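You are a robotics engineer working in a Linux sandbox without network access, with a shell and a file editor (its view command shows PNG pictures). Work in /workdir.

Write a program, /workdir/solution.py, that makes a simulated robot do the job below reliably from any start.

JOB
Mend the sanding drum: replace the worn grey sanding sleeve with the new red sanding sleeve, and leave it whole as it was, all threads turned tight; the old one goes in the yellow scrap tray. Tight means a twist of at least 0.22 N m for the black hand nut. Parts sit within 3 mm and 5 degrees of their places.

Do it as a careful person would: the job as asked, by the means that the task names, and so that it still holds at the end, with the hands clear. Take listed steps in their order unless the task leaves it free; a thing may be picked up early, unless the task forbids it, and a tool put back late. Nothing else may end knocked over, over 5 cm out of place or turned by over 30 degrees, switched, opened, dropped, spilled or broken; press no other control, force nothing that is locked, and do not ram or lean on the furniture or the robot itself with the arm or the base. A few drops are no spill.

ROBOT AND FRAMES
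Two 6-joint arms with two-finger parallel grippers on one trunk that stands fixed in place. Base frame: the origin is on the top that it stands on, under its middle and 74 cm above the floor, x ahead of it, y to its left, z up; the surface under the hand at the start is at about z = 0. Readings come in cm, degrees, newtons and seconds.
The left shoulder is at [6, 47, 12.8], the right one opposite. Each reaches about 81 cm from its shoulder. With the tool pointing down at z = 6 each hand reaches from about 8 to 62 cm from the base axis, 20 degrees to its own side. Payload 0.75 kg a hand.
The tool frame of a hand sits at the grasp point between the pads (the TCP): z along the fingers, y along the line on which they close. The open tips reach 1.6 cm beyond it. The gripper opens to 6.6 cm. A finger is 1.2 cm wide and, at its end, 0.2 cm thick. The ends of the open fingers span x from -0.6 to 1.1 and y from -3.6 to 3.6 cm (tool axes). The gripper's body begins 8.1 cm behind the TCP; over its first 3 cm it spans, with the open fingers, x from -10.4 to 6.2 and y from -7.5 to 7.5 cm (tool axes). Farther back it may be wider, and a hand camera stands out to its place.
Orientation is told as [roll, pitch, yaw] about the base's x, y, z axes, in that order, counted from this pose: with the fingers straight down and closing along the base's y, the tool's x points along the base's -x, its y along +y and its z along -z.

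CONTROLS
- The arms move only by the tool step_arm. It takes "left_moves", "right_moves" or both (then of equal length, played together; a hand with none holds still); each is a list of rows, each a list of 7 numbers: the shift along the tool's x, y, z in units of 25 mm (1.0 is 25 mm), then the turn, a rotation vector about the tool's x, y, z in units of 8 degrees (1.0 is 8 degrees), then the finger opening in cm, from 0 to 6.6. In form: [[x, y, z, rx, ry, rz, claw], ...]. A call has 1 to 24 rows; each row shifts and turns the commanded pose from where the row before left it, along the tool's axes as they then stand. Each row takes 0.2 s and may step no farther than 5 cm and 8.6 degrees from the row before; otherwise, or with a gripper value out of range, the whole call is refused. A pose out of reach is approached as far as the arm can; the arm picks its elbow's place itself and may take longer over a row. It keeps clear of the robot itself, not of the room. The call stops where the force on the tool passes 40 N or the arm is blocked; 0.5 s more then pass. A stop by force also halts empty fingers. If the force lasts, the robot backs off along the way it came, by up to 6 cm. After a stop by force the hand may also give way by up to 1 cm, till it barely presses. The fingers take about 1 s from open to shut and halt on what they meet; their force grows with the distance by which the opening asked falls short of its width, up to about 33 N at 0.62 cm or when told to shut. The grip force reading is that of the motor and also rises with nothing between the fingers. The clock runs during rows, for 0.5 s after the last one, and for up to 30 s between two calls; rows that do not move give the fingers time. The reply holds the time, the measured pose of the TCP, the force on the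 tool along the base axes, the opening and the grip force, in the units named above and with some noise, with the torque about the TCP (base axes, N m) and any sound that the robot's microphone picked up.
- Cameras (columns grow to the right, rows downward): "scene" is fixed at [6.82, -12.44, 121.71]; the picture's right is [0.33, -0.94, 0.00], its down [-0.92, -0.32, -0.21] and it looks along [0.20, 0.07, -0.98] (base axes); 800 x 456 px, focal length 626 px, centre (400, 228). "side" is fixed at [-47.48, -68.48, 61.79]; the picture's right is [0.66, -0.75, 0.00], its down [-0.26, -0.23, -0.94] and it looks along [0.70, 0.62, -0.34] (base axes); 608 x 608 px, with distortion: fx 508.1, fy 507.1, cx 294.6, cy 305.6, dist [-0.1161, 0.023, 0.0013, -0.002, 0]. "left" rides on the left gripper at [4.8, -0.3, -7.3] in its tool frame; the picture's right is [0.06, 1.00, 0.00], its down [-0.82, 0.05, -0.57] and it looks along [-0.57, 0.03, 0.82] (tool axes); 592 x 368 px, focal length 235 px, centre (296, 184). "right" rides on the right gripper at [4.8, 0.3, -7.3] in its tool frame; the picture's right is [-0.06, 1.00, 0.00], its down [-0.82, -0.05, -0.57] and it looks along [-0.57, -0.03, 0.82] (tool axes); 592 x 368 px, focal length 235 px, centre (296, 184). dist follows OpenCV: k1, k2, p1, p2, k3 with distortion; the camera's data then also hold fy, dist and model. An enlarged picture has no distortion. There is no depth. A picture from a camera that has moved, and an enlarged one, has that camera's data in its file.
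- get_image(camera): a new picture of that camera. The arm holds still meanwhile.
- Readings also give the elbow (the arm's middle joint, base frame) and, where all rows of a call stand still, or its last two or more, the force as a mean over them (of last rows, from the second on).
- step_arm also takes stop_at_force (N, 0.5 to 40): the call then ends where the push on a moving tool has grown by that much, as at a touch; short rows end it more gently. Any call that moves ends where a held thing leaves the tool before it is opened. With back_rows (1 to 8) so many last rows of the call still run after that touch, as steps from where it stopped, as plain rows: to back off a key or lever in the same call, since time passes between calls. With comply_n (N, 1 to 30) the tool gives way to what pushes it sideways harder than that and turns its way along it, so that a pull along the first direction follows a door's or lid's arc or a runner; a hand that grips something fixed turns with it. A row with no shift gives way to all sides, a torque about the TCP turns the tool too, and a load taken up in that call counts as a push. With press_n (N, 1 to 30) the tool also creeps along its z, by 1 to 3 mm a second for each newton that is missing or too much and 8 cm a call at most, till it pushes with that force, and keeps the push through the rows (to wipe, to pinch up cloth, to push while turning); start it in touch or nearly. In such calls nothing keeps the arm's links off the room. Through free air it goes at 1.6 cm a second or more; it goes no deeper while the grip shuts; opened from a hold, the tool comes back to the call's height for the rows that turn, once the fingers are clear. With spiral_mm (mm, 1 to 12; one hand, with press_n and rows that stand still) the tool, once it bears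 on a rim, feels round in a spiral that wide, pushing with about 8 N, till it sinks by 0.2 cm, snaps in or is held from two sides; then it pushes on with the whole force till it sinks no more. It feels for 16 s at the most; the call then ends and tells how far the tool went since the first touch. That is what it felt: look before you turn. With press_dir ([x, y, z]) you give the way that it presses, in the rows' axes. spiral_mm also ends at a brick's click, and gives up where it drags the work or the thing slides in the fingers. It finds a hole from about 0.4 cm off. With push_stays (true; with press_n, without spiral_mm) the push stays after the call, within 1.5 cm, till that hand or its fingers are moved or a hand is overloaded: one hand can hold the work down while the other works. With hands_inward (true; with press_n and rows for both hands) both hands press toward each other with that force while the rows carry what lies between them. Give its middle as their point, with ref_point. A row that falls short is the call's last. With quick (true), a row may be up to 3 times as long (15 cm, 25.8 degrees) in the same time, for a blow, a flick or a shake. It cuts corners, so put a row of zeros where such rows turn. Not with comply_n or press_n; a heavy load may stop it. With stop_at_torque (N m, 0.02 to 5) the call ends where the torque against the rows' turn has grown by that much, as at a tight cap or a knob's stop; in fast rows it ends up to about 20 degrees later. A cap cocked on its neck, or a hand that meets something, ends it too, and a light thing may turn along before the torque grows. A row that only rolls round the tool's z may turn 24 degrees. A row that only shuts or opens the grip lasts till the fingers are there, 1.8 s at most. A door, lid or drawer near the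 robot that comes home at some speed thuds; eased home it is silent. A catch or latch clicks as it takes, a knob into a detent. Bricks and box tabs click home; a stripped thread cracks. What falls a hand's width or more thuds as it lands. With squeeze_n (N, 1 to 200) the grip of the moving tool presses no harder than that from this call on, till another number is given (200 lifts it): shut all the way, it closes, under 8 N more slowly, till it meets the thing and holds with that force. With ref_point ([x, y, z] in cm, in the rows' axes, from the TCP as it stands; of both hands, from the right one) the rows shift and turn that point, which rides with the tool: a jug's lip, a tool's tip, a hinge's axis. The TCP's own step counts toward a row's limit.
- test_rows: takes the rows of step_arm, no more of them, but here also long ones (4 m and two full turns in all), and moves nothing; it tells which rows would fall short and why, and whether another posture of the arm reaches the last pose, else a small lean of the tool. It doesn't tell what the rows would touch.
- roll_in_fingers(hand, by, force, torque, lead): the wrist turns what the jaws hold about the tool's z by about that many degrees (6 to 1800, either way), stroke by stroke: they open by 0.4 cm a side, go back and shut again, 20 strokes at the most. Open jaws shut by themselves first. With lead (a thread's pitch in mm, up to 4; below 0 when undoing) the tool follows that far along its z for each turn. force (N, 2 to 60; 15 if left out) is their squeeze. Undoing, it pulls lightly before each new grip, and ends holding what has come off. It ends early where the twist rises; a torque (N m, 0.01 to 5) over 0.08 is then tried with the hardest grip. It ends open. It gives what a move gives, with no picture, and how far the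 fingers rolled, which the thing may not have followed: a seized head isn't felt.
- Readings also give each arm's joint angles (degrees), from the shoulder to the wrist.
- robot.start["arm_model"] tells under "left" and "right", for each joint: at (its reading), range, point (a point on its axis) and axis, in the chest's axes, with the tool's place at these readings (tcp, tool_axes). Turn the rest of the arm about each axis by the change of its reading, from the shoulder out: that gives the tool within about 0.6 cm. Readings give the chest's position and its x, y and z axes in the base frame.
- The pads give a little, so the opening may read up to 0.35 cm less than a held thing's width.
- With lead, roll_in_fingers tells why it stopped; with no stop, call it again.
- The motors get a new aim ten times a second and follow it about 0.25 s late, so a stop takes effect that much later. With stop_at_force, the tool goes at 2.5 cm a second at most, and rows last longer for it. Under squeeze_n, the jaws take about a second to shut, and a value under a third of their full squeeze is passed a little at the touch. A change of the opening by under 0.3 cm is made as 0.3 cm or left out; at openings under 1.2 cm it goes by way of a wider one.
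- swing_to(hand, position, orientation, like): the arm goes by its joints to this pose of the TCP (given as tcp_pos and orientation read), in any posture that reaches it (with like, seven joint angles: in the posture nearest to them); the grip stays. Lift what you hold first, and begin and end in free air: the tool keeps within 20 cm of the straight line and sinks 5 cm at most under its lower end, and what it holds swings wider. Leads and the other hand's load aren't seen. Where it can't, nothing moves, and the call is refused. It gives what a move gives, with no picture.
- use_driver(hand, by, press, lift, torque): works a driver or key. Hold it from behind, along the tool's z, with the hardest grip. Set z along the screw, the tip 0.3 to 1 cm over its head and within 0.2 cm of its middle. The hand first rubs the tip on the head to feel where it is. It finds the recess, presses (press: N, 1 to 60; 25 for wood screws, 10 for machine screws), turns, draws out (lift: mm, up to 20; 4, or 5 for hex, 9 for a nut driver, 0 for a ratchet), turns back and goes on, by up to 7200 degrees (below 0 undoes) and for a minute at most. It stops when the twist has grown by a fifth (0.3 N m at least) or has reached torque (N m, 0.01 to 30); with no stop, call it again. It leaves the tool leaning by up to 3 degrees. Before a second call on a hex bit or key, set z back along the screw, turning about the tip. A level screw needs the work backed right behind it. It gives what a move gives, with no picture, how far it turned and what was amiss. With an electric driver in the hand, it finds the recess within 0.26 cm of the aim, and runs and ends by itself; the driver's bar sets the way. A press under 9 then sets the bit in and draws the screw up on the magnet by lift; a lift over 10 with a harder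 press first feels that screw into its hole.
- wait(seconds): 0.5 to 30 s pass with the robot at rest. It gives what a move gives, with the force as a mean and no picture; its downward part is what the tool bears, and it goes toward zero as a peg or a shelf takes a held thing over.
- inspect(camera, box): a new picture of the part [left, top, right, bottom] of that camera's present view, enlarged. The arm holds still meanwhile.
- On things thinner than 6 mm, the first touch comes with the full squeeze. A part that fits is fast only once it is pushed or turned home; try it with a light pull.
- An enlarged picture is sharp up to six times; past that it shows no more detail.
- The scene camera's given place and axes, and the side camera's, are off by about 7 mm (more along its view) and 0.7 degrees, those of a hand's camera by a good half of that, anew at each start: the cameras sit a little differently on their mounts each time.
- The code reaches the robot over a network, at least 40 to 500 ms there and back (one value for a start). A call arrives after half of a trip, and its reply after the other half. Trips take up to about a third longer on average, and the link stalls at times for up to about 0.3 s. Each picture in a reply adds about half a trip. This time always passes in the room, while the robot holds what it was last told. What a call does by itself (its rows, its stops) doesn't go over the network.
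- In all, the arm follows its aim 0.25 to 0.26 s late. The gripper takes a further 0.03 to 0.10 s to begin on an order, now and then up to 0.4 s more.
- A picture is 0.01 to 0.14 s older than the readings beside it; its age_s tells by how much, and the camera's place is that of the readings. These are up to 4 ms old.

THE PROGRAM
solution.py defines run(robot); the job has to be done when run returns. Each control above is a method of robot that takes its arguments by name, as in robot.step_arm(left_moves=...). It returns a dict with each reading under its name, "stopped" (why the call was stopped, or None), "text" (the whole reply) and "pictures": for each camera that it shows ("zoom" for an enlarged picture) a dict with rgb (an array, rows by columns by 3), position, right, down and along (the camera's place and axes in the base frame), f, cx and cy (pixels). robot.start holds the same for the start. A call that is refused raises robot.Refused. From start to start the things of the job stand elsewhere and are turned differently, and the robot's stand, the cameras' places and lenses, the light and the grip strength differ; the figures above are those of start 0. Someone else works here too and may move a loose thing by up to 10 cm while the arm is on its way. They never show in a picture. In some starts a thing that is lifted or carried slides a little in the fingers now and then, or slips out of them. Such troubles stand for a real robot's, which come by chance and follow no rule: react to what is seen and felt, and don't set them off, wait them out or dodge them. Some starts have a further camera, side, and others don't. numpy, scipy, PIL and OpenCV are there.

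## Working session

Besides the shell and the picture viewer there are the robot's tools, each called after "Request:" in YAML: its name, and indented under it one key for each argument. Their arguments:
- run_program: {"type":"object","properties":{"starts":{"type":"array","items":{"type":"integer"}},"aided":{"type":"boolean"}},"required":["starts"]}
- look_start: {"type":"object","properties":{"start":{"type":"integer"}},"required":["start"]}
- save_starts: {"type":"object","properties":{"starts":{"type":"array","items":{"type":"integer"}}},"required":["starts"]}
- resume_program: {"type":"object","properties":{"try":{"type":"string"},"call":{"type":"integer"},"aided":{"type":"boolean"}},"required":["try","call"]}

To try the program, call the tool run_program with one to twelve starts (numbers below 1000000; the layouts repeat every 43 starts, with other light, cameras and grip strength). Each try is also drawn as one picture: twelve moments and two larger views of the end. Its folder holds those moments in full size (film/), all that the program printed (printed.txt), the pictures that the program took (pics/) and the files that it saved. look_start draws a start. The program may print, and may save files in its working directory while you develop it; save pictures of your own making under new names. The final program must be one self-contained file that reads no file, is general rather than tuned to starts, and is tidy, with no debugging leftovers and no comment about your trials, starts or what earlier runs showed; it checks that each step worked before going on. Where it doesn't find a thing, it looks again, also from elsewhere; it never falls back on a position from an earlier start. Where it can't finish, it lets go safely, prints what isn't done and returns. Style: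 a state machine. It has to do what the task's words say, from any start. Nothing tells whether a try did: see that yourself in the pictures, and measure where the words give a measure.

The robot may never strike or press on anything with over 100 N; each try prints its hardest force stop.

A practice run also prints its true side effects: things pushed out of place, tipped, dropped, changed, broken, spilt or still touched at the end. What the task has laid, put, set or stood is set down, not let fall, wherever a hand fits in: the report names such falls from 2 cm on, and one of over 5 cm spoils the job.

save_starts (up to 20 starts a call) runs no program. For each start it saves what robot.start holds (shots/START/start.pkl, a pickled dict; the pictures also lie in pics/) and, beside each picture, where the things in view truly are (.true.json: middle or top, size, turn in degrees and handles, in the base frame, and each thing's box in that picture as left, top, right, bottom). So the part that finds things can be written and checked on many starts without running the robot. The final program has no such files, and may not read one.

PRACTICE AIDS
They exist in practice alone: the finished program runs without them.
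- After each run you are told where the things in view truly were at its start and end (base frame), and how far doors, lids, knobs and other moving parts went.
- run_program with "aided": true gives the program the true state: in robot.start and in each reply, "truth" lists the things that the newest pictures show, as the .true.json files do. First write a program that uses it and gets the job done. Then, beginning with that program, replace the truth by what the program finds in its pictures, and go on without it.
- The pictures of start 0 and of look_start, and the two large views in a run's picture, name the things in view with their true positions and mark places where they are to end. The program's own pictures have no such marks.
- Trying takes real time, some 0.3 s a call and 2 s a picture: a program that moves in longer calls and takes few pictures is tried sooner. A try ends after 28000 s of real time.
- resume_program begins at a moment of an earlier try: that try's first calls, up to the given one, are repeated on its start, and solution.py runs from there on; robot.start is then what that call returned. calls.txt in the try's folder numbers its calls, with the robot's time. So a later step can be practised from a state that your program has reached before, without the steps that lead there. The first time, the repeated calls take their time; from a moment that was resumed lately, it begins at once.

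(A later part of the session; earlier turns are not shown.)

```bash
cd /workdir && cat src/p40_job.py | sed -n 236,625p
```

```text
        bearing = np.clip(arm.bearing(place), np.interp(far, [30, 40], [-95, -80]), 0)
        at = arm.chain.shoulder * [1, 1, 0] + turn(UP * np.radians(bearing)) @ [far, 0, z]
        return arm.overhead(pose(at, hand_down(bearing)), z, np.degrees(np.arctan2(min(0, wish - far), z)))

    def sweep(self, near):
        """Wide pictures from above a place, and then from all over the bench."""
        shoulder = self.arm.chain.shoulder * [1, 1, 0]
        places = [shoulder + turn(UP * np.radians(bearing)) @ [far, 0, 0]
                  for far in (30, 48) for bearing in (-15, -40, -60, -78)]
        for place in [near] + sorted(places, key=lambda place: np.linalg.norm(place - near)):
            self.arm.travel(self.vantage(place, 7), self.level())
            yield self.arm.look()

    def on_drum(self, part):
        """Whether the part is on the drum, at any height or cocked; notes its place if so."""
        self.arm.travel(self.vantage(self.drum, 4, 22), self.level())
        view = self.arm.look(self.drum + UP * (part.seat + part.height - 0.5), 13)
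        heights = np.arange(part.seat, max(part.seat + 1.7, 13 if part.seat < 5 else 0), 0.55)
        guesses = [self.upright(self.drum, z) for z in heights]
        quality, T = part.fit(view, guesses, [0.08, 0.08, 0.4, 1, 1, 10])
        if quality < 0.45 and part is self.flange:
            guesses = [pose(self.drum + UP * (SPINDLE_TOP - down), turned("yz", 20, heading))
                       for down in (0.7, 1.4) for heading in range(0, 360, 45)]
            quality, T = part.fit(view, guesses, [0.2, 0.2, 0.4, 6, 6, 10])
        compare(f"on drum {quality:.2f}", part, T, view)  # DEV
        part.place = self.upright(self.drum, T[2, 3]) if quality > 0.45 else None
        return part.place is not None

    def before_leaflet(self):
        """For every cell, about how far it lies in front of the leaflet behind the drum."""
        return self.drum[0] + 9.5 - GRID[..., 0]

    def near_drum(self, part):
        return np.linalg.norm((part.near - self.drum)[:2]) < 3

    def find(self, part):
        """Look for a part on the drum, where it was last seen, and then all over the bench."""
        if self.near_drum(part) and self.on_drum(part):
            return
        likely = 1 / (1 + (np.linalg.norm(GRID - part.near[:2], axis=-1) / 30) ** 2)
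        likely *= np.linalg.norm(GRID, axis=-1) > MAST_R + 2
        if self.failures < 2:
            likely *= self.before_leaflet() > 0
        for view in self.sweep(part.near):
            for _, place in peaks(part.score(view) * likely, 0.15):
                T = self.sight(part, self.upright(place))
                if T is not None and self.confirm(part, T):
                    return
        raise Trouble(f"the {part.name} isn't in sight")

    def sight(self, part, guess):
        """The pose of the part if a close look shows it near the guess, or None."""
        middle = part.middle(guess)
        view = self.arm.look(middle, 12)
        quality, T = part.standing(view, self.upright(middle))
        if quality < 0.75:
            quality, T = max((quality, T), part.fallen(view, middle), key=lambda fit: fit[0])
        compare(f"sight {quality:.2f}", part, T, view)  # DEV
        shown = np.mean(view.usable(view.project(carry(T, part.points))))
        return T if quality > 0.5 and shown > 0.7 else None

    def confirm(self, part, T):
        """Whether the part shows at the same place from elsewhere, unlike a picture of it."""
        arm = self.arm
        aside = 9 * turn(UP * np.radians(arm.bearing(T[:3, 3])))[:, 1]
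        aside *= np.sign(aside @ (T[:3, 3] - arm.tool()[:3, 3]))
        arm.travel(self.vantage(T[:3, 3] + aside, 7), self.level())
        again = self.sight(part, T)
        if again is not None and np.linalg.norm((part.middle(again) - part.middle(T))[:2]) < 0.8:
            part.place = again if tilt_of(again) > 30 else self.upright(again[:3, 3])
        return part.place is not None

    def find_tray(self):
        """Look for the tray, at first from beside it, where what is held doesn't hide it."""
        shoulder = self.arm.chain.shoulder * [1, 1, 0]
        aside = 12 / np.linalg.norm(self.tray - shoulder) * np.sign(-45 - self.arm.bearing(self.tray))
        for view in self.sweep(shoulder + turn(UP * aside) @ (self.tray - shoulder)):
            self.hide_held(view)
            found = peaks(tray_score(view), 0.15, 1)
            if found:
                self.tray = found[0][1]
                trace("tray", *found[0], SPY.where("tray")["centre"])  # DEV
                return
        raise Trouble("the tray isn't in sight")

    def tray_is_filled(self):
        self.find_tray()
        return tray_filled(next(self.sweep(self.tray)), self.tray)

    def hide_held(self, view):
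        part = self.in_hand()
        if part is not None:
            view.hide(carry(view.tool @ part.held, part.points), 0.025)
        return view

    def measure(self, part):
        """See how the part lies in the fingers now."""
        arm = self.arm
        if arm.width < part.radius:
            raise Trouble(f"the {part.name} has left the fingers")
        view = arm.look(carry(arm.tool() @ part.held, UP * 0.6 * part.height), 9)
        T = view.tool @ part.held
        slides = np.array([0, -0.1, -0.2, -0.3, 0.1]) * max(part.height, 4)
        guesses = [shifted(T, UP * slide) for slide in slides]
        slack = [0.3, 0.05, 0.5, 0.7, 1.5 if part is self.nut else 5, 10]
        quality, seen = part.fit(view, guesses, slack)
        if quality < 0.6:
            pinch = view.tool @ pose(PINCH - UP * 0.5)
            guesses = [pinch @ pose(rotation=turn([0, angle, 0])) @ inverse(pinch) @ guess
                       for angle in np.radians(np.arange(-40, 41, 8)) for guess in guesses]
            quality, seen = part.fit(view, guesses, slack)
        change = twist_of(inverse(T) @ seen)
        compare(f"held {quality:.2f} {change[:3]} {np.degrees(change[3:5])}", part, seen, view)  # DEV
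        if quality < 0.4:
            raise Trouble(f"the {part.name} doesn't lie in the fingers as it should")
        part.held = inverse(view.tool) @ seen @ pose(rotation=turn(-UP * change[5]))

    # ------------------------------------------------------------ handling

    def check(self, stop):
        if stop:
            raise Trouble(f"the arm stopped: {stop}")

    def in_hand(self):
        return next((part for part in self.parts if part.held is not None), None)

    def on_bench(self):
        return [part for part in self.parts if part.place is not None and part.place[2, 3] < 4]

    def level(self):
        """The height of the TCP at which the hand, with what it holds, passes over everything."""
        part = self.in_hand()
        if part is None:
            return CLEAR + TIP
        return CARRY + max(TIP, carry(part.held, part.points)[:, 2].max())

    def clearance(self, T, part):
        """The least distance of the hand at the pose T from what stands round the part, and from
        the leaflet that may slope up behind it."""
        posts = [(0, 0, MAST_R + 2, 90)]
        if np.linalg.norm((T[:3, 3] - self.drum)[:2]) > 3:
            posts += [(*self.drum[:2], FLANGE_R, SPINDLE_TOP)]
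            posts += [(*(self.drum[:2] + np.multiply(k, SCREW_AT)), 1.8, BASE_TOP)
                      for k in product(np.linspace(-1, 1, 5), repeat=2)]
        if np.linalg.norm((T[:3, 3] - self.tray)[:2]) > 5:
            posts += [(*self.tray[:2], 8.5, TRAY_RIM)]
        posts += [(*other.place[:2, 3], other.radius, other.place[2, 3] + other.height)
                  for other in self.on_bench() if other is not part]
        posts, points = np.array(posts), carry(T, HAND)[:, None]
        beside = np.linalg.norm(points[..., :2] - posts[:, :2], axis=-1) - posts[:, 2]
        leaflet = 0.8 * (max(self.drum[0] + 6, T[0, 3] + 3) + 0.7 * points[..., 2] - points[..., 0])
        return min(np.min(np.maximum(beside, points[..., 2] - posts[:, 3])), leaflet.min())

    def choose(self, part, options, rise):
        """Of the options (cost, pose of the hand, ...), the best that the arm can come down to,
        away from poses in which it has been stopped."""
        def cost(option):
            stops = sum(np.linalg.norm(twist_of(inverse(stop) @ option[1]) / [4, 4, 4, 0.2, 0.2, 0.2]) < 1
                        for stop in self.stops)
            return option[0] + 3 * stops - 3 * min(2, self.clearance(option[1], part))
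        for option in sorted(options, key=cost):
            if all(self.arm.posture(shifted(option[1], UP * up)) is not None for up in (0, rise)):
                trace("plan", part.name, round(option[0], 1), round(self.clearance(option[1], part), 1), np.degrees(self.arm.posture(option[1])).round())  # DEV
                return option[1:]
        raise Trouble(f"the arm can't reach far enough for the {part.name}")

    def plan_grasp(self, part):
        """The pose to grip a part in, and how far above it the fingers are clear of the part."""
        place, options = part.place[:3, 3], []
        rise = max(part.height, SPINDLE_TOP - place[2] if place[2] > 4 else 0) + 1.5 - part.pinches[0]
        for lean in (0, 12, 24, 36):
            for yaw in range(-150, 151, 30):
                for rank, pinch in enumerate(part.pinches):
                    R = hand_down(self.arm.bearing(place) + yaw, lean)
                    T = pose(place + UP * (pinch + 0.5 * np.sin(np.radians(lean))) - R @ PINCH, R)
                    options.append((lean / 20 + abs(yaw) / 150 + 0.4 * rank, T))
        return self.choose(part, options, rise)[0], rise

    def plan_release(self, part, place, rotation, held):
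        """Of the part's poses that rest at a place, with any yaw and at worst a little tipped,
        the best for a hand that holds it so."""
        options = []
        for yaw, tip in product(range(-150, 181, 30), (0, 12)):
            spin = turned("zyz", yaw, tip, self.arm.bearing(place))
            target = shifted(part.resting(place, spin @ rotation), UP * place[2])
            options.append((abs(yaw) / 150 + 2 * tip, target @ inverse(held), target))
        return self.choose(part, options, 5.5)[1]

    def hold(self, part):
        """Have the part upright in the fingers, picking it up from wherever it is."""
        arm = self.arm
        if part.held is not None:
            return
        for _ in range(5):
            if part.place is None:
                self.find(part)
            if tilt_of(part.place) < 30:
                break
            self.turn_up(part)
        else:
            raise Trouble(f"the {part.name} doesn't stay upright")
        T, rise = self.plan_grasp(part)
        arm.travel(shifted(T, UP * rise), self.level())
        arm.settle(0.15, 0.3)
        place, part.near, part.place = part.place, part.place[:3, 3], None
        if place[2, 3] < 4:
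            seen = self.sight(part, place)
            if seen is None or tilt_of(seen) > 30:
                part.place = seen
                raise Trouble(f"the {part.name} isn't as it was")
            T, place = shifted(T, seen[:3, 3] - place[:3, 3]), seen
            arm.move(shifted(T, UP * rise))
        self.close_on(part, T)
        T = arm.tool()
        part.held = inverse(T) @ pose(place[:3, 3], turn(UP * np.arctan2(-T[0, 1], T[1, 1])))
        part.held[1, 3] = 0
        if place[2, 3] > 4:
            entry = FLANGE_SEAT if part.seat < 5 else SPINDLE_TOP
            if not arm.creep(arm.height() + entry + 0.6 - place[2, 3], push=8, step=0.6):
                part.held = None
                raise Trouble(f"the {part.name} sticks on the drum")
        else:
            arm.move(shifted(arm.goal, UP * 4), step=1.0)
        self.measure(part)

    def close_on(self, part, T):
        """Come down to the pose T and shut the fingers on the part."""
        arm = self.arm
        arm.move(shifted(T, UP), step=1.0)
        arm.settle(0.1, 0.3)
        if not arm.creep(T[2, 3], point=PINCH) and arm.height() > T[2, 3] + 0.3:
            raise Trouble(f"the fingers met something at the {part.name}")
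        if abs(arm.grip(0, part.squeeze) - 2 * part.radius + 0.2) > 0.45:
            raise Trouble(f"the fingers missed the {part.name}")

    def turn_up(self, part):
        """Put a fallen part on a free spot, turned toward upright by about a right angle at most.

        The hand leans one way to take it and the other way to put it down. Where the arm can't
        lean so, the part is only laid down afresh, pointing where it can.
        """
        arm, options = self.arm, []
        lying, part.near, part.place = part.place, part.middle(part.place), None
        tilt, waist = tilt_of(lying), carry(lying, UP * part.waist)
        heading = np.degrees(np.arctan2(lying[1, 2], lying[0, 2]))
        headings = range(0, 360, 30) if tilt > 135 else [heading, heading + 180][:1 + part.reversible]
        for heading, yaw, step in product(headings, (0, 180), (min(tilt, 95), 0)):
            axes = turned("yz", tilt, heading)
            R = hand_down(heading, -step / 2) @ turn(UP * np.radians(yaw))
            T = pose(waist + R[:, 2] * min(1.2, waist[2] - 0.6, part.waist - 0.2) - R @ PINCH, R)
            options.append((-step / 20, T, pose(waist - axes[:, 2] * part.waist, axes), step))
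        T, lying, step = self.choose(part, options, 6)
        arm.travel(shifted(T, UP * 6), self.level())
        arm.settle(0.15, 0.3)
        self.close_on(part, T)
        part.held = inverse(arm.tool()) @ lying
        arm.move(shifted(arm.goal, UP * 6), step=1.0)
        later = None if step else part.held @ pose(rotation=turn([0, -np.pi / 4, 0]))
        axes = turn([0, np.radians(tilt - step), 0])
        self.set_down(part, self.bring_over(part, self.free_spot(), axes, later))
        part.place = None

    def hand_for(self, part, place, z):
        """The hand's pose that has the held part upright over a place, at the height z."""
        return self.upright(place, z) @ inverse(part.held)

    def let_go(self, part, place):
        part.held, part.place, part.near = None, place, place[:3, 3]
        self.arm.grip(OPEN)
        self.arm.move(shifted(self.arm.goal, UP * (part.height + 3)), step=1.0)

    def bring_over(self, part, place, rotation=np.eye(3), later=None):
        """Carry a part to just above a place, turned to suit this hold or a later one.
        Returns the part's pose down there."""
        target = self.plan_release(part, place, rotation, part.held if later is None else later)
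        self.arm.travel(shifted(target, UP * 5.5) @ inverse(part.held), self.level())
        return target

    def set_down(self, part, target):
        arm = self.arm
        T = target @ inverse(part.held)
        arm.move(shifted(T, UP * 1.5), step=1.0)
        arm.settle(0.15, 0.3)
        arm.creep(T[2, 3] - 1.2, push=4)
        trace("put", arm.height() - T[2, 3])  # DEV
        if arm.height() > T[2, 3] + 1.2:
            raise Trouble(f"the {part.name} met something on its way down")
        self.let_go(part, at_height(pose((arm.tool() @ part.held)[:3, 3], target[:3, :3]), target[2, 3]))

    def free_spot(self):
        """The freest spot of the bench that is easy to reach, in front of the leaflet."""
        room = np.minimum(np.minimum(self.room, 10), self.before_leaflet() - 0.5)
        for part in self.on_bench():
            room = np.minimum(room, np.linalg.norm(GRID - part.place[:2, 3], axis=-1) - part.radius)
        reach = np.linalg.norm(GRID - self.arm.chain.shoulder[:2], axis=-1)
        away = np.linalg.norm(GRID - self.drum[:2], axis=-1)
        return peaks(room - 0.05 * away - np.maximum(0, abs(reach - 38) - 9), -99, 1)[0][1]

    def park(self, part):
        self.hold(part)
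        target = self.bring_over(part, self.free_spot())
        self.measure(part)
        self.set_down(part, target)

    def scrap(self, part):
        """Stand the part in the tray, unless it is there."""
        if part.held is None and not self.near_drum(part) and self.tray_is_filled():
            return
        self.find_tray()
        self.hold(part)
        outward = (self.tray - self.arm.chain.shoulder) * [1, 1, 0]
        farther = unit(outward) * np.clip(24 - np.linalg.norm(outward), 0, 2.2)
        target = self.bring_over(part, self.tray + farther + UP * TRAY_FLOOR)
        self.measure(part)
        below = peaks(tray_score(self.hide_held(self.arm.look())), 0.1, 1)
        trace("below", below, self.tray)  # DEV
        if not below or np.linalg.norm(below[0][1] - self.tray) > 3:
            raise Trouble("the tray isn't where it was")
        self.set_down(part, target)
        if not self.tray_is_filled():
            part.place = None
            raise Trouble(f"the {part.name} isn't in the tray")

    def fit(self, part, entry, slack):
        """Lower a part onto the drum, and check that it sits within slack of its seat."""
        arm = self.arm
        self.hold(part)
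        aim = self.drum + 0.1 * (part.misses > 1) * turn(UP * 2.4 * part.misses)[0]
        arm.travel(self.hand_for(part, aim, SPINDLE_TOP + 3), self.level())
        self.measure(part)
        for z in sorted({SPINDLE_TOP + 1.2, entry + 1.2}, reverse=True):
            arm.move(self.hand_for(part, aim, z), step=0.7)
            arm.settle(0.1, 0.3)
        self.measure(part)
        arm.move(self.hand_for(part, aim, entry + 1.2))
        arm.settle(0.05, 0.3)
        seat, top = [self.hand_for(part, aim, z)[2, 3] for z in (part.seat, entry)]
        foot, free = part.held[:3, 3], arm.lead
        inside = arm.creep(top - 1.0, point=foot)
        if arm.height() > top - 0.5:
            arm.wiggle()
            trace("wiggled", arm.height() - top, arm.force)  # DEV
            inside = arm.creep(top - 1.0, point=foot)
        if inside:
            arm.relax(foot, free)
            arm.creep(seat - 0.3, step=0.5, point=foot)
        arm.relax(foot, free)
        self.measure(part)
        rest = arm.tool() @ part.held
        trace("fit", part.name, rest[2, 3] - part.seat)  # DEV
        if rest[2, 3] > entry - 0.5 or tilt_of(rest) > 9:
            part.misses += 1
            raise Trouble(f"the {part.name} doesn't go on")
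        self.let_go(part, self.upright(self.drum, rest[2, 3]))
        if not self.on_drum(part) or part.place[2, 3] > part.seat + slack:
            raise Trouble(f"the {part.name} doesn't sit in its place")

    def reach_nut(self, z):
        """Bring the open fingers down round the nut, which is at the height z on the spindle."""
        T = pose(self.drum + UP * (z + NUT_GRIP), hand_down(self.arm.bearing(self.drum)))
        self.arm.travel(shifted(T, UP * 3.2), self.level())
        self.arm.settle(0.15, 0.3)
        self.arm.move(T, step=0.7)

    def regrip_nut(self, z, angle, squeeze=25):
        arm = self.arm
        arm.grip(5.4)
        self.check(arm.roll(angle))
        arm.goal = pose(self.drum + UP * (z + NUT_GRIP), arm.goal[:3, :3])
        arm.settle(0.08, 0.25)
        if abs(arm.grip(0, squeeze) - 2 * self.nut.radius + 0.2) > 0.45:
            raise Trouble("the fingers missed the nut")

    def twist_nut(self, start, wanted):
        """With the hardest grip, turn the wrist on from the angle start till the twist stays above
        what is wanted. Returns the twist after each step."""
        arm, twists = self.arm, []
        self.regrip_nut(NUT_SEAT, start, squeeze=200)
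        for angle in start - np.arange(2, 60, 2):
            self.check(arm.roll(angle))
            twists.append(arm.reply["left_moment"][2] - self.friction)
            if len(twists) >= HOLD_STEPS and min(twists[-HOLD_STEPS:]) > wanted:
                break
        trace("twists", " ".join(f"{100 * twist:.0f}" for twist in twists))  # DEV
        return twists


def run(robot):
    robot = spy_on(robot)  # DEV
    Job(robot).run()
```

Request:
run_program:
  starts: [212,213,147,156,210,211,9,5]
  aided: true

```text
start 212: the program ran to its end; ended at 941 s after 492 calls; force stops 0; side effects: none; picture: runs/050_start212/film.png
truly, at the start (base frame, cm): new red sanding sleeve middle [9.7, 15.3, 3.8], turned -62.0 degrees; aluminium drum flange middle [30.8, 14.7, 12.7], turned -90.0 degrees; black hand nut middle [30.8, 14.7, 15.0], turned -90.0 degrees; worn grey sanding sleeve middle [30.8, 14.7, 8.4], turned -90.0 degrees; yellow scrap tray top [19.7, 29.2, 0.4], turned -86.0 degrees; leaflet middle [54.2, -44.8, 13.3], turned -90.0 degrees; yellow scrap tray middle [19.7, 29.2, 1.8], turned -86.0 degrees; leaflet middle [50.0, 22.7, 13.3], turned -92.0 degrees; cork backing block middle [21.8, -21.8, 1.5], turned -90.0 degrees; turned cherry bowl middle [34.8, -16.3, 2.8], turned -90.0 degrees
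truly, at the end (base frame, cm): new red sanding sleeve middle [30.7, 14.7, 8.4], turned -43.0 degrees; aluminium drum flange middle [30.8, 14.6, 12.7], turned -89.0 degrees; black hand nut middle [30.8, 14.7, 14.9], turned 149.0 degrees; worn grey sanding sleeve middle [20.5, 28.5, 4.2], turned -89.0 degrees; yellow scrap tray top [19.8, 29.2, 0.4], turned -86.0 degrees; yellow scrap tray middle [19.8, 29.2, 1.8], turned -86.0 degrees; leaflet middle [50.0, 22.7, 13.3], turned -92.0 degrees; leaflet middle [54.2, -44.8, 13.3], turned -90.0 degrees; turned cherry bowl middle [34.8, -16.3, 2.8], turned -90.0 degrees; cork backing block middle [21.8, -21.8, 1.5], turned -90.0 degrees
fit_new_sleeve: the new sleeve isn't as it was
The nut holds against 0.65 N m.
The drum has its new sleeve, the nut is tight and the old sleeve is in the tray.

start 213: the program ran to its end; ended at 849 s after 487 calls; force stops 0; side effects: none; picture: runs/050_start213/film.png
truly, at the start (base frame, cm): new red sanding sleeve middle [23.9, 19.0, 3.8], turned 80.0 degrees; aluminium drum flange middle [30.8, 14.7, 12.7], turned -90.0 degrees; black hand nut middle [30.8, 14.7, 15.0], turned -90.0 degrees; worn grey sanding sleeve middle [30.8, 14.7, 8.4], turned -90.0 degrees; yellow scrap tray top [22.7, 33.7, 0.4], turned -65.0 degrees; leaflet middle [50.9, 24.5, 13.3], turned -86.0 degrees; leaflet middle [54.2, -44.8, 13.3], turned -90.0 degrees; yellow scrap tray middle [22.7, 33.7, 1.8], turned -65.0 degrees; cork backing block middle [21.8, -21.8, 1.5], turned -90.0 degrees; turned cherry bowl middle [34.8, -16.3, 2.8], turned -90.0 degrees
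truly, at the end (base frame, cm): new red sanding sleeve middle [30.7, 14.6, 8.4], turned 53.0 degrees; aluminium drum flange middle [30.8, 14.7, 12.7], turned -92.0 degrees; black hand nut middle [30.8, 14.7, 14.9], turned 162.0 degrees; worn grey sanding sleeve middle [24.3, 32.5, 4.2], turned -76.0 degrees; yellow scrap tray top [22.7, 33.6, 0.4], turned -65.0 degrees; leaflet middle [50.9, 24.5, 13.3], turned -86.0 degrees; yellow scrap tray middle [22.7, 33.6, 1.8], turned -65.0 degrees; leaflet middle [54.2, -44.8, 13.3], turned -90.0 degrees; turned cherry bowl middle [34.8, -16.3, 2.8], turned -90.0 degrees; cork backing block middle [21.8, -21.8, 1.5], turned -90.0 degrees
The nut holds against 0.61 N m.
The drum has its new sleeve, the nut is tight and the old sleeve is in the tray.

start 147: the program ran to its end; ended at 864 s after 466 calls; force stops 0; side effects: none; picture: runs/050_start147/film.png
truly, at the start (base frame, cm): new red sanding sleeve middle [23.3, 2.0, 3.8], turned 50.0 degrees; aluminium drum flange middle [30.8, 14.7, 12.7], turned -90.0 degrees; black hand nut middle [30.8, 14.7, 15.0], turned -90.0 degrees; worn grey sanding sleeve middle [30.8, 14.7, 8.4], turned -90.0 degrees; yellow scrap tray top [32.8, 29.0, 0.4], turned -101.0 degrees; leaflet middle [54.2, -44.8, 13.3], turned -90.0 degrees; yellow scrap tray middle [32.8, 29.0, 1.8], turned -101.0 degrees; leaflet middle [52.8, 21.2, 13.3], turned -88.0 degrees; cork backing block middle [21.8, -21.8, 1.5], turned -90.0 degrees; turned cherry bowl middle [34.8, -16.3, 2.8], turned -90.0 degrees
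truly, at the end (base frame, cm): new red sanding sleeve middle [30.9, 14.7, 8.4], turned 66.0 degrees; aluminium drum flange middle [30.8, 14.8, 12.7], turned -89.0 degrees; black hand nut middle [30.8, 14.7, 14.9], turned 163.0 degrees; worn grey sanding sleeve middle [32.8, 28.9, 4.2], turned -72.0 degrees; yellow scrap tray top [32.8, 29.0, 0.4], turned -101.0 degrees; yellow scrap tray middle [32.8, 29.0, 1.8], turned -101.0 degrees; leaflet middle [52.8, 21.2, 13.3], turned -88.0 degrees; leaflet middle [54.2, -44.8, 13.3], turned -90.0 degrees; turned cherry bowl middle [34.8, -16.3, 2.8], turned -90.0 degrees; cork backing block middle [21.8, -21.8, 1.5], turned -90.0 degrees
The nut holds against 0.52 N m.
The drum has its new sleeve, the nut is tight and the old sleeve is in the tray.

start 156: the program ran to its end; ended at 1286 s after 660 calls; force stops 0; side effects: none; picture: runs/050_start156/film.png
truly, at the start (base frame, cm): new red sanding sleeve middle [19.0, 9.6, 3.8], turned -85.0 degrees; aluminium drum flange middle [40.8, 14.7, 12.7], turned -90.0 degrees; black hand nut middle [40.8, 14.7, 15.0], turned -90.0 degrees; worn grey sanding sleeve middle [40.8, 14.7, 8.4], turned -90.0 degrees; yellow scrap tray top [34.4, 31.2, 0.4], turned -117.0 degrees; yellow scrap tray middle [34.4, 31.2, 1.8], turned -117.0 degrees; leaflet middle [56.6, 21.7, 13.3], turned -90.0 degrees; cork backing block middle [31.8, -21.8, 1.5], turned -90.0 degrees; leaflet middle [64.2, -44.8, 13.3], turned -90.0 degrees
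truly, at the end (base frame, cm): new red sanding sleeve middle [40.7, 14.7, 8.3], turned -62.0 degrees; aluminium drum flange middle [40.7, 14.7, 12.7], turned -87.0 degrees; black hand nut middle [40.8, 14.7, 14.9], turned 19.0 degrees; worn grey sanding sleeve middle [34.4, 31.2, 4.2], turned -75.0 degrees; leaflet middle [56.6, 21.7, 13.3], turned -90.0 degrees; yellow scrap tray middle [34.4, 31.2, 1.8], turned -117.0 degrees; turned cherry bowl middle [44.8, -16.3, 2.8], turned -90.0 degrees; cork backing block middle [31.8, -21.8, 1.5], turned -90.0 degrees; leaflet middle [64.2, -44.8, 13.3], turned -90.0 degrees
fit_flange: the arm stopped: stopped in row 9 (left hand): the held thing left the tool; the commanded pose is now the measured one
fit_flange: the arm stopped: stopped in row 7 (left hand): the held thing left the tool; the commanded pose is now the measured one
The nut holds against 0.75 N m.
The drum has its new sleeve, the nut is tight and the old sleeve is in the tray.

start 210: the program ran to its end; ended at 844 s after 488 calls; force stops 0; side effects: none; picture: runs/050_start210/film.png
truly, at the start (base frame, cm): new red sanding sleeve middle [35.0, 2.0, 3.8], turned -152.0 degrees; aluminium drum flange middle [30.8, 14.7, 12.7], turned -90.0 degrees; black hand nut middle [30.8, 14.7, 15.0], turned -90.0 degrees; worn grey sanding sleeve middle [30.8, 14.7, 8.4], turned -90.0 degrees; yellow scrap tray top [21.6, 30.5, 0.4], turned -69.0 degrees; yellow scrap tray middle [21.6, 30.5, 1.8], turned -69.0 degrees; leaflet middle [54.2, -44.8, 13.3], turned -90.0 degrees; leaflet middle [53.0, 22.1, 13.3], turned -92.0 degrees; cork backing block middle [21.8, -21.8, 1.5], turned -90.0 degrees; turned cherry bowl middle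 [34.8, -16.3, 2.8], turned -90.0 degrees
truly, at the end (base frame, cm): new red sanding sleeve middle [30.9, 14.6, 8.3], turned -148.0 degrees; aluminium drum flange middle [30.8, 14.6, 12.7], turned -89.0 degrees; black hand nut middle [30.8, 14.7, 14.9], turned 150.0 degrees; worn grey sanding sleeve middle [22.6, 29.4, 4.2], turned -89.0 degrees; yellow scrap tray top [21.6, 30.5, 0.4], turned -69.0 degrees; yellow scrap tray middle [21.6, 30.5, 1.8], turned -69.0 degrees; leaflet middle [53.0, 22.1, 13.3], turned -92.0 degrees; leaflet middle [54.2, -44.8, 13.3], turned -90.0 degrees; turned cherry bowl middle [34.8, -16.3, 2.8], turned -90.0 degrees; cork backing block middle [21.8, -21.8, 1.5], turned -90.0 degrees
The nut holds against 0.69 N m.
The drum has its new sleeve, the nut is tight and the old sleeve is in the tray.

start 211: the program ran to its end; ended at 895 s after 516 calls; force stops 0; side effects: none; picture: runs/050_start211/film.png
truly, at the start (base frame, cm): new red sanding sleeve middle [33.6, 6.6, 3.8], turned 46.0 degrees; aluminium drum flange middle [40.8, 19.7, 12.7], turned -90.0 degrees; black hand nut middle [40.8, 19.7, 15.0], turned -90.0 degrees; worn grey sanding sleeve middle [40.8, 19.7, 8.4], turned -90.0 degrees; yellow scrap tray top [26.8, 35.8, 0.4], turned -126.0 degrees; yellow scrap tray middle [26.8, 35.8, 1.8], turned -126.0 degrees; leaflet middle [59.8, 29.1, 13.3], turned -82.0 degrees; leaflet middle [64.2, -39.8, 13.3], turned -90.0 degrees; cork backing block middle [31.8, -16.8, 1.5], turned -90.0 degrees
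truly, at the end (base frame, cm): new red sanding sleeve middle [40.8, 19.8, 8.3], turned 65.0 degrees; aluminium drum flange middle [40.8, 19.7, 12.7], turned -89.0 degrees; black hand nut middle [40.8, 19.7, 14.9], turned 154.0 degrees; worn grey sanding sleeve middle [26.8, 35.8, 4.2], turned -79.0 degrees; yellow scrap tray top [26.8, 35.8, 0.4], turned -126.0 degrees; leaflet middle [59.8, 29.1, 13.3], turned -82.0 degrees; yellow scrap tray middle [26.8, 35.8, 1.8], turned -126.0 degrees; turned cherry bowl middle [44.8, -11.3, 2.8], turned -90.0 degrees; leaflet middle [64.2, -39.8, 13.3], turned -90.0 degrees; cork backing block middle [31.8, -16.8, 1.5], turned -90.0 degrees
The nut holds against 0.58 N m.
The drum has its new sleeve, the nut is tight and the old sleeve is in the tray.

start 9: the program ran to its end; ended at 883 s after 513 calls; force stops 0; side effects: none; picture: runs/050_start9/film.png
truly, at the start (base frame, cm): new red sanding sleeve middle [17.8, 7.1, 3.8], turned -16.0 degrees; aluminium drum flange middle [40.8, 14.7, 12.7], turned -90.0 degrees; black hand nut middle [40.8, 14.7, 15.0], turned -90.0 degrees; worn grey sanding sleeve middle [40.8, 14.7, 8.4], turned -90.0 degrees; yellow scrap tray top [39.2, 32.0, 0.4], turned -92.0 degrees; yellow scrap tray middle [39.2, 32.0, 1.8], turned -92.0 degrees; cork backing block middle [31.8, -21.8, 1.5], turned -90.0 degrees; leaflet middle [59.5, 21.5, 13.3], turned -88.0 degrees; leaflet middle [64.2, -44.8, 13.3], turned -90.0 degrees
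truly, at the end (base frame, cm): new red sanding sleeve middle [40.8, 14.8, 8.4], turned 11.0 degrees; aluminium drum flange middle [40.7, 14.7, 12.7], turned -80.0 degrees; black hand nut middle [40.8, 14.7, 14.9], turned 148.0 degrees; worn grey sanding sleeve middle [39.3, 32.0, 4.2], turned -70.0 degrees; leaflet middle [59.5, 21.5, 13.3], turned -88.0 degrees; yellow scrap tray middle [39.2, 31.9, 1.8], turned -92.0 degrees; turned cherry bowl middle [44.8, -16.3, 2.8], turned -90.0 degrees; cork backing block middle [31.8, -21.8, 1.5], turned -90.0 degrees; leaflet middle [64.2, -44.8, 13.3], turned -90.0 degrees
The nut holds against 0.52 N m.
The drum has its new sleeve, the nut is tight and the old sleeve is in the tray.

start 5: the program ran to its end; ended at 820 s after 482 calls; force stops 0; side effects: none; picture: runs/050_start5/film.png
truly, at the start (base frame, cm): new red sanding sleeve middle [41.5, 6.6, 3.8], turned 170.0 degrees; aluminium drum flange middle [35.8, 19.7, 12.7], turned -90.0 degrees; black hand nut middle [35.8, 19.7, 15.0], turned -90.0 degrees; worn grey sanding sleeve middle [35.8, 19.7, 8.4], turned -90.0 degrees; yellow scrap tray top [21.2, 33.6, 0.4], turned -101.0 degrees; yellow scrap tray middle [21.2, 33.6, 1.8], turned -101.0 degrees; leaflet middle [57.4, 33.2, 13.3], turned -85.0 degrees; leaflet middle [59.2, -39.8, 13.3], turned -90.0 degrees; cork backing block middle [26.8, -16.8, 1.5], turned -90.0 degrees
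truly, at the end (base frame, cm): new red sanding sleeve middle [35.6, 19.7, 8.4], turned -179.0 degrees; aluminium drum flange middle [35.8, 19.7, 12.7], turned -77.0 degrees; black hand nut middle [35.8, 19.7, 14.9], turned 141.0 degrees; worn grey sanding sleeve middle [22.7, 32.1, 4.2], turned -88.0 degrees; yellow scrap tray top [21.2, 33.6, 0.4], turned -101.0 degrees; yellow scrap tray middle [21.2, 33.6, 1.8], turned -101.0 degrees; leaflet middle [57.4, 33.2, 13.3], turned -85.0 degrees; leaflet middle [59.2, -39.8, 13.3], turned -90.0 degrees; turned cherry bowl middle [39.8, -11.3, 2.8], turned -90.0 degrees; cork backing block middle [26.8, -16.8, 1.5], turned -90.0 degrees
The nut holds against 0.54 N m.
The drum has its new sleeve, the nut is tight and the old sleeve is in the tray.
```

```bash
cd /workdir && for d in runs/050_start*; do echo $d; grep "^# \(twists\|undo\|yaw\)" $d/trace.txt | cut -c1-160; done
```

```text
runs/050_start147
# twists 36 33 41 46 51 46 53 48
# twists 39 42 57 63 47 58
# yaw before 145.0
# undo 22 45 64 60 58 57 51 36 41 34 35 37 22
# yaw after 163.0
runs/050_start156
# twists 26 9 5 7 8 5 12 54 37 40 71 52 56
# twists 38 84 7 31 9 47 70 95 83 91 79
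# twists 42 12 16 12 10 43 13 45 15 14 28 20 19 15 15 15 15 39 25 17 18 22 19 11 38 58 60 29 45
# twists 22 61 71 94 80 48 18 66 98 40 100 98 71
# twists 39 77 85 83 72 73
# yaw before 2.0
# undo 22 42 44 25 27 18 24 27 14 33 41 24 47
# yaw after 19.0
runs/050_start210
# twists 3 0 4 3 -3 5 8 7 9 9 7 11 5 10 54 53 70 66 63 84
# twists 42 62 68 71 75 77
# yaw before 132.0
# undo 6 6 9 20 56 51 51 46 51 45 43 16 9
# yaw after 150.0
runs/050_start211
# twists 29 37 42 45 49 50 55
# twists 31 67 68 68 85 32 81 70 62 66 19 66 53 23 53 61 66 71 68 77
# twists 40 67 60 54 57 64
# yaw before 136.0
# undo 7 8 9 5 10 6 32 45 50 22 22 14 7
# yaw after 154.0
runs/050_start212
# twists 0 0 -1 3 3 4 49 39 48 49 62 56
# twists 34 57 63 65 78 85 74
# yaw before 130.0
# undo 7 16 39 44 42 42 32 37 38 28 21 31 5
# yaw after 149.0
runs/050_start213
# twists 33 34 39 45 43 37 59 66
# twists 35 67 65 53 58 61 66
# yaw before 145.0
# undo 22 33 35 24 38 5 8 8 14 9 14 13 13
# yaw after 162.0
runs/050_start5
# twists 27 32 32 39 42 34 48 44 63 51 23 60 69 68 59 50 56
# twists 40 52 54 54 61 66
# yaw before 123.0
# undo 8 9 6 8 21 14 12 39 10 15 10 18 4
# yaw after 141.0
runs/050_start9
# twists 26 31 32 34 43 47 53 56 58 56
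# twists 38 51 52 53 46 52
# yaw before 130.0
# undo 20 42 38 41 38 36 16 23 15 21 22 21 16
# yaw after 148.0
```

```bash
cd /workdir && cat an7.py; python3 an7.py 050 | sed 's/\[(.*)\]//'; cat src/dev.py src/dev_noflange.py src/dev_sweep.py
```

```text
import pickle, sys, glob
for d in sorted(sum([glob.glob(f'runs/{a}_start*') for a in sys.argv[1:]], [])):
    try: f = open(d + '/views.pkl', 'rb')
    except FileNotFoundError: continue
    out = []
    while True:
        try: v = pickle.load(f)
        except EOFError: break
        if v['tag'].startswith('on drum') and v.get('part') == 'nut':
            t = next((t for k, t in v['truth'].items() if 'nut' in k), None)
            if t: out.append((t['yaw'] % 360, t['centre'][2]))
    qs = [l.split()[-4] for l in open(d + '/trace.txt') if l.startswith('# stroke stopped')]
    n = sum(l.startswith('# stroke') for l in open(d + '/trace.txt'))
    tw = [l.strip()[9:] for l in open(d + '/trace.txt') if l.startswith('# twists')]
    print(d[5:], out[1:], n, [q[:6] for q in qs], 'travel', (out[2][0] - out[3][0]) % 360 if len(out) > 3 else None)
050_start147  7 ['-106.5'] travel 39.0
050_start156  7 ['-118.6'] travel 144.0
050_start210  7 ['-103.2'] travel 53.0
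050_start211  7 ['-106.6'] travel 50.0
050_start212  7 ['-122.5'] travel 61.0
050_start213  7 ['-107.5'] travel 38.0
050_start5  7 ['-118.8'] travel 60.0
050_start9  7 ['-117.1'] travel 54.0

# ---- dev only
import pickle, sys, traceback, os, time
NAMES = {'nut': 'nut', 'flange': 'flange', 'worn sleeve': 'grey', 'new sleeve': 'red'}
class Spy:
    def __init__(s, robot):
        s.r = robot; s.start = robot.start; s.Refused = robot.Refused; s.n = 0; s.f = open('trace.txt', 'w'); s.truth = {}; s.k = 0
        s.note_truth(robot.start)
    def note_truth(s, r):
        for t in r.get('truth') or []:
            if 'centre' in t: s.truth[t['name']] = dict(t, n=s.n)
    def __getattr__(s, name):
        def call(**k):
            r = getattr(s.r, name)(**k); s.n += 1; s.note_truth(r)
            o = {a: b for a, b in k.items() if not a.endswith('moves')}
            if 'left_tcp_pos' in r:
                extra = [l for l in r['text'].split('\n') if not l.startswith(('left_', 'right_', 'chest', 't:', 'left joints allow'))]
                s.say(f"{s.n} {name} n{len(k.get('left_moves', []))} {o or ''} t{r['t']} {r['left_tcp_pos']} {r['left_orientation']} F{r['left_ft_force']} Mz{r['left_moment'][2]} w{r['left_grip_width']} g{r['left_gripper_force']} {extra or ''}")
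            else: s.say(f"{s.n} {name} {o}")
            return r
        return call
    def say(s, *a): print(*a, file=s.f, flush=True)
    def where(s, name):
        for k, t in s.truth.items():
            if name in k: return t
        return {'centre': None, 'tilt': None, 'n': -1}
np.set_printoptions(precision=2, suppress=True, linewidth=200)
def overlay(view, T, outline):
    im = view.rgb.copy(); rows, px, n = lay_over(view, inverse(view.camera) @ T, outline)
    for a, ok in zip(px, view.usable(px)):
        if np.abs(a).max() < 5000: cv2.circle(im, tuple(np.round(a * 16).astype(int)), 14, (0, 255, 0) if ok else (255, 0, 255), -1, cv2.LINE_AA, 4)
    return im
SPY = None
def spy_on(robot):
    global SPY
    SPY = Spy(robot); return SPY
def trace(*a):
    if SPY: SPY.say('#', *a)
def keep(tag, view, **more):
    if SPY: pickle.dump(dict(tag=tag, n=SPY.n, jpg=cv2.imencode('.png', view.rgb)[1], f=view.f, centre=view.centre, camera=view.camera, tool=getattr(view, 'tool', None), hidden=cv2.imencode('.png', view.hidden)[1], truth=SPY.truth, **more), open('views.pkl', 'ab'))
def compare(tag, part, T, view):
    if not SPY: return
    t = SPY.where(NAMES[part.name]); keep(tag, view, part=part.name, T=T)
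    trace(tag, part.name, part.middle(T), angle_between(T[:3, 2], UP).round(0), '| true', t['centre'], t['tilt'], '' if t['n'] == SPY.n else 'old')
_look = Arm.look
def look(self, at=None, *a, **k):
    v = _look(self, at, *a, **k)
    if at is None: keep('wide', v)
    return v
Arm.look = look


# experiment: the nut's twist against its angle with no flange under it
def _skip(self): return self.fit_nut
_skip.__name__ = 'fit_flange'
Job.fit_flange = _skip
def tighten_nut(self):
    arm = self.arm
    def yaw():
        arm.robot.inspect(camera='left', box=[200, 60, 400, 260]); t = SPY.where('nut'); return t['yaw'] % 360, t['centre'][2]
    def sweep(angles, limit):
        out = []
        for k, angle in enumerate(angles):
            arm.roll(angle); m = arm.reply['left_moment'][2]
            out.append((f'{yaw()[0]:.0f}' if k % 3 == 0 else '') + f':{100 * m:.0f}')
            if abs(m) > limit: break
        print('sweep', ' '.join(out), yaw())
        return angle
    print('at stop', yaw())
    self.regrip_nut(yaw()[1] - 1.65, 60, squeeze=200)
    sweep(np.arange(60, 110, 2), 2)
    a = sweep(np.arange(110, -100, -2), 0.85)
    sweep(np.arange(a, 110, 2), 2)
    arm.grip(OPEN); arm.move(shifted(arm.goal, UP * 5), step=1.0)
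    return None
Job.tighten_nut = tighten_nut


# experiment: the nut's twist against its angle on its first arrival
def screw_nut_down(self):
    arm, nut = self.arm, self.nut
    def yaw():
        arm.robot.inspect(camera='left', box=[200, 60, 400, 260]); t = SPY.where('nut'); return t['yaw'] % 360, t['centre'][2]
    def sweep(angles, stuck):
        out, ys, z = [], [], None
        for k, angle in enumerate(angles):
            stop = arm.roll(angle); m = arm.reply['left_moment'][2]; y, zz = yaw(); ys.append(y)
            out.append(f'{y:.0f}:{100 * m:.0f}' + (f'[{zz}]' if zz != z else '')); z = zz
            if stop: out.append(stop[:60]); break
            if len(ys) > stuck and abs(ys[-1] - ys[-stuck]) < 2.5: break
        trace('sweep', ' '.join(out))
        return angle
    self.on_drum(nut); z = nut.place[2, 3]; trace('at stop: start', yaw())
    self.reach_nut(z)
    for stroke in range(7):
        self.regrip_nut(z, STROKE)
        if stroke < 2: arm.creep(arm.height() - 0.5, push=3)
        end = -STROKE if stroke < 6 else STROKE - 205
        arm.roll(end, -PITCH * (STROKE - end) / 360, rate=5)
        z = max(NUT_SEAT, z - PITCH * STROKE / 180)
    self.regrip_nut(NUT_SEAT, 80, squeeze=200)
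    a = sweep(np.arange(80, -100, -3), 5)
    sweep(np.arange(a, min(a + 85, 100), 3), 12)
    arm.grip(OPEN); arm.move(shifted(arm.goal, UP * 5), step=1.0)
    return None
Job.screw_nut_down = screw_nut_down
_sleeve, _flange = Job.fit_new_sleeve, Job.fit_flange
def fit_new_sleeve(self):
    self.variant = 1 if self.drum[0] < 33.3 else 2 if self.drum[0] < 38.3 else 0
    trace('at stop: variant', ['no flange', 'whole', 'no sleeve'][self.variant])
    return self.fit_flange if self.variant == 2 else _sleeve(self)
def fit_flange(self):
    return self.fit_nut if self.variant == 0 else _flange(self)
Job.fit_new_sleeve, Job.fit_flange = fit_new_sleeve, fit_flange
```

```bash
cd /workdir && ls runs | tail -70 | tr '\n' ' '; sed -n 1,100p src/p10_base.py
```

```text
031_start159 031_start160 031_start161 031_start162 031_start163 031_start164 031_start165 031_start166 032_start200 032_start201 032_start202 032_start203 032_start204 032_start205 032_start206 032_start207 032_start208 032_start40 032_start41 032_start42 033_start153 033_start201 033_start202 033_start204 034_start202 035_start202 036_start204 037_start202 038_start202 039_start202 040_start147 040_start156 040_start202 040_start204 040_start210 040_start211 040_start212 040_start213 041_start212 042_start212 043_start212 044_start212 045_start212 046_start147 046_start202 046_start212 046_start213 047_start1 047_start10 047_start14 047_start2 047_start3 047_start9 048_start14 049_start147 049_start156 049_start210 049_start211 049_start212 049_start213 049_start5 049_start9 050_start147 050_start156 050_start210 050_start211 050_start212 050_start213 050_start5 050_start9 """Replace the worn sleeve of the sanding drum with the new one.

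The left arm does the work. Lengths are in cm, poses are 4 x 4 matrices in the base frame, and
a part's own frame has its origin in the middle of its underside, with z along its axis.
"""
from functools import partial
from itertools import product

import cv2
import numpy as np
from scipy.ndimage import gaussian_filter1d
from scipy.optimize import least_squares
from scipy.spatial.transform import Rotation

# Sizes of the parts, and their heights on the drum.
BASE_HALF, BASE_TOP = (4.48, 4.98), 3.0
SCREW_AT, SCREW_R = (3.31, 3.81), 0.375
SLEEVE_R, SLEEVE_BORE, SLEEVE_H, SLEEVE_SEAT = 2.3, 2.05, 7.5, 4.6
FLANGE_R, FLANGE_BORE, FLANGE_H, FLANGE_SEAT = 2.5, 0.54, 1.2, 12.1
CHAMFER = 0.06
NUT_R, NUT_LOBE, NUT_CROWN, NUT_H, NUT_SEAT = 1.85, 0.081, 0.815, 3.3, 13.3
HUB_R, HUB_H = 1.1, 1.91
NUT_PHASES = np.radians([0, 12, 24, 36, 48, 60])
SPINDLE_TOP, PITCH = 14.9, 0.125
TRAY_HALF, TRAY_RIM, TRAY_FLOOR = 6.5, 3.5, 0.4
TIP = 1.6  # how far the finger tips reach beyond the TCP
PINCH = np.array([0.35, 0.0, TIP])  # the middle between the finger tips, in the tool's frame
OPEN = 6.6
UPPER_ARM, FOOT, MAST_R = 30.0, 10.0, 4.5
DOWN = np.diag([-1.0, 1.0, -1.0])
UP = np.array([0.0, 0.0, 1.0])


class Trouble(Exception):
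    """A step cannot be finished."""


# ---------------------------------------------------------------- geometry

def pose(position=(0, 0, 0), rotation=np.eye(3)):
    T = np.eye(4)
    T[:3, :3], T[:3, 3] = rotation, position
    return T


def inverse(T):
    return pose(-T[:3, :3].T @ T[:3, 3], T[:3, :3].T)


def turn(rotvec):
    return Rotation.from_rotvec(rotvec).as_matrix()


def turned(axes, *degrees):
    """The rotation by these angles about the named axes of the base, one after the other."""
    return Rotation.from_euler(axes, degrees, degrees=True).as_matrix()


def rotvec_of(R):
    return Rotation.from_matrix(R).as_rotvec()


def twist(v):
    """The pose made of the shift v[:3] and the rotation vector v[3:]."""
    return pose(v[:3], turn(v[3:6]))


def twist_of(T):
    return np.r_[T[:3, 3], rotvec_of(T[:3, :3])]


def carry(T, points):
    return np.asarray(points) @ T[:3, :3].T + T[:3, 3]


def shifted(T, by):
    return pose(T[:3, 3] + by, T[:3, :3])


def at_height(T, z):
    return pose([T[0, 3], T[1, 3], z], T[:3, :3])


def unit(v):
    return v / np.linalg.norm(v, axis=-1, keepdims=True)


def angle_between(a, b):
    return np.degrees(np.arccos(np.clip(unit(a) @ unit(b), -1, 1)))


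def tilt_of(T):
    return angle_between(T[:3, 2], UP)


def hand_down(yaw, lean=0.0):
    """Fingers down, the camera behind them as seen along yaw, tips leaning out that way (deg)."""
    return turn(UP * np.radians(yaw)) @ turn([0, -np.radians(lean), 0]) @ DOWN
```

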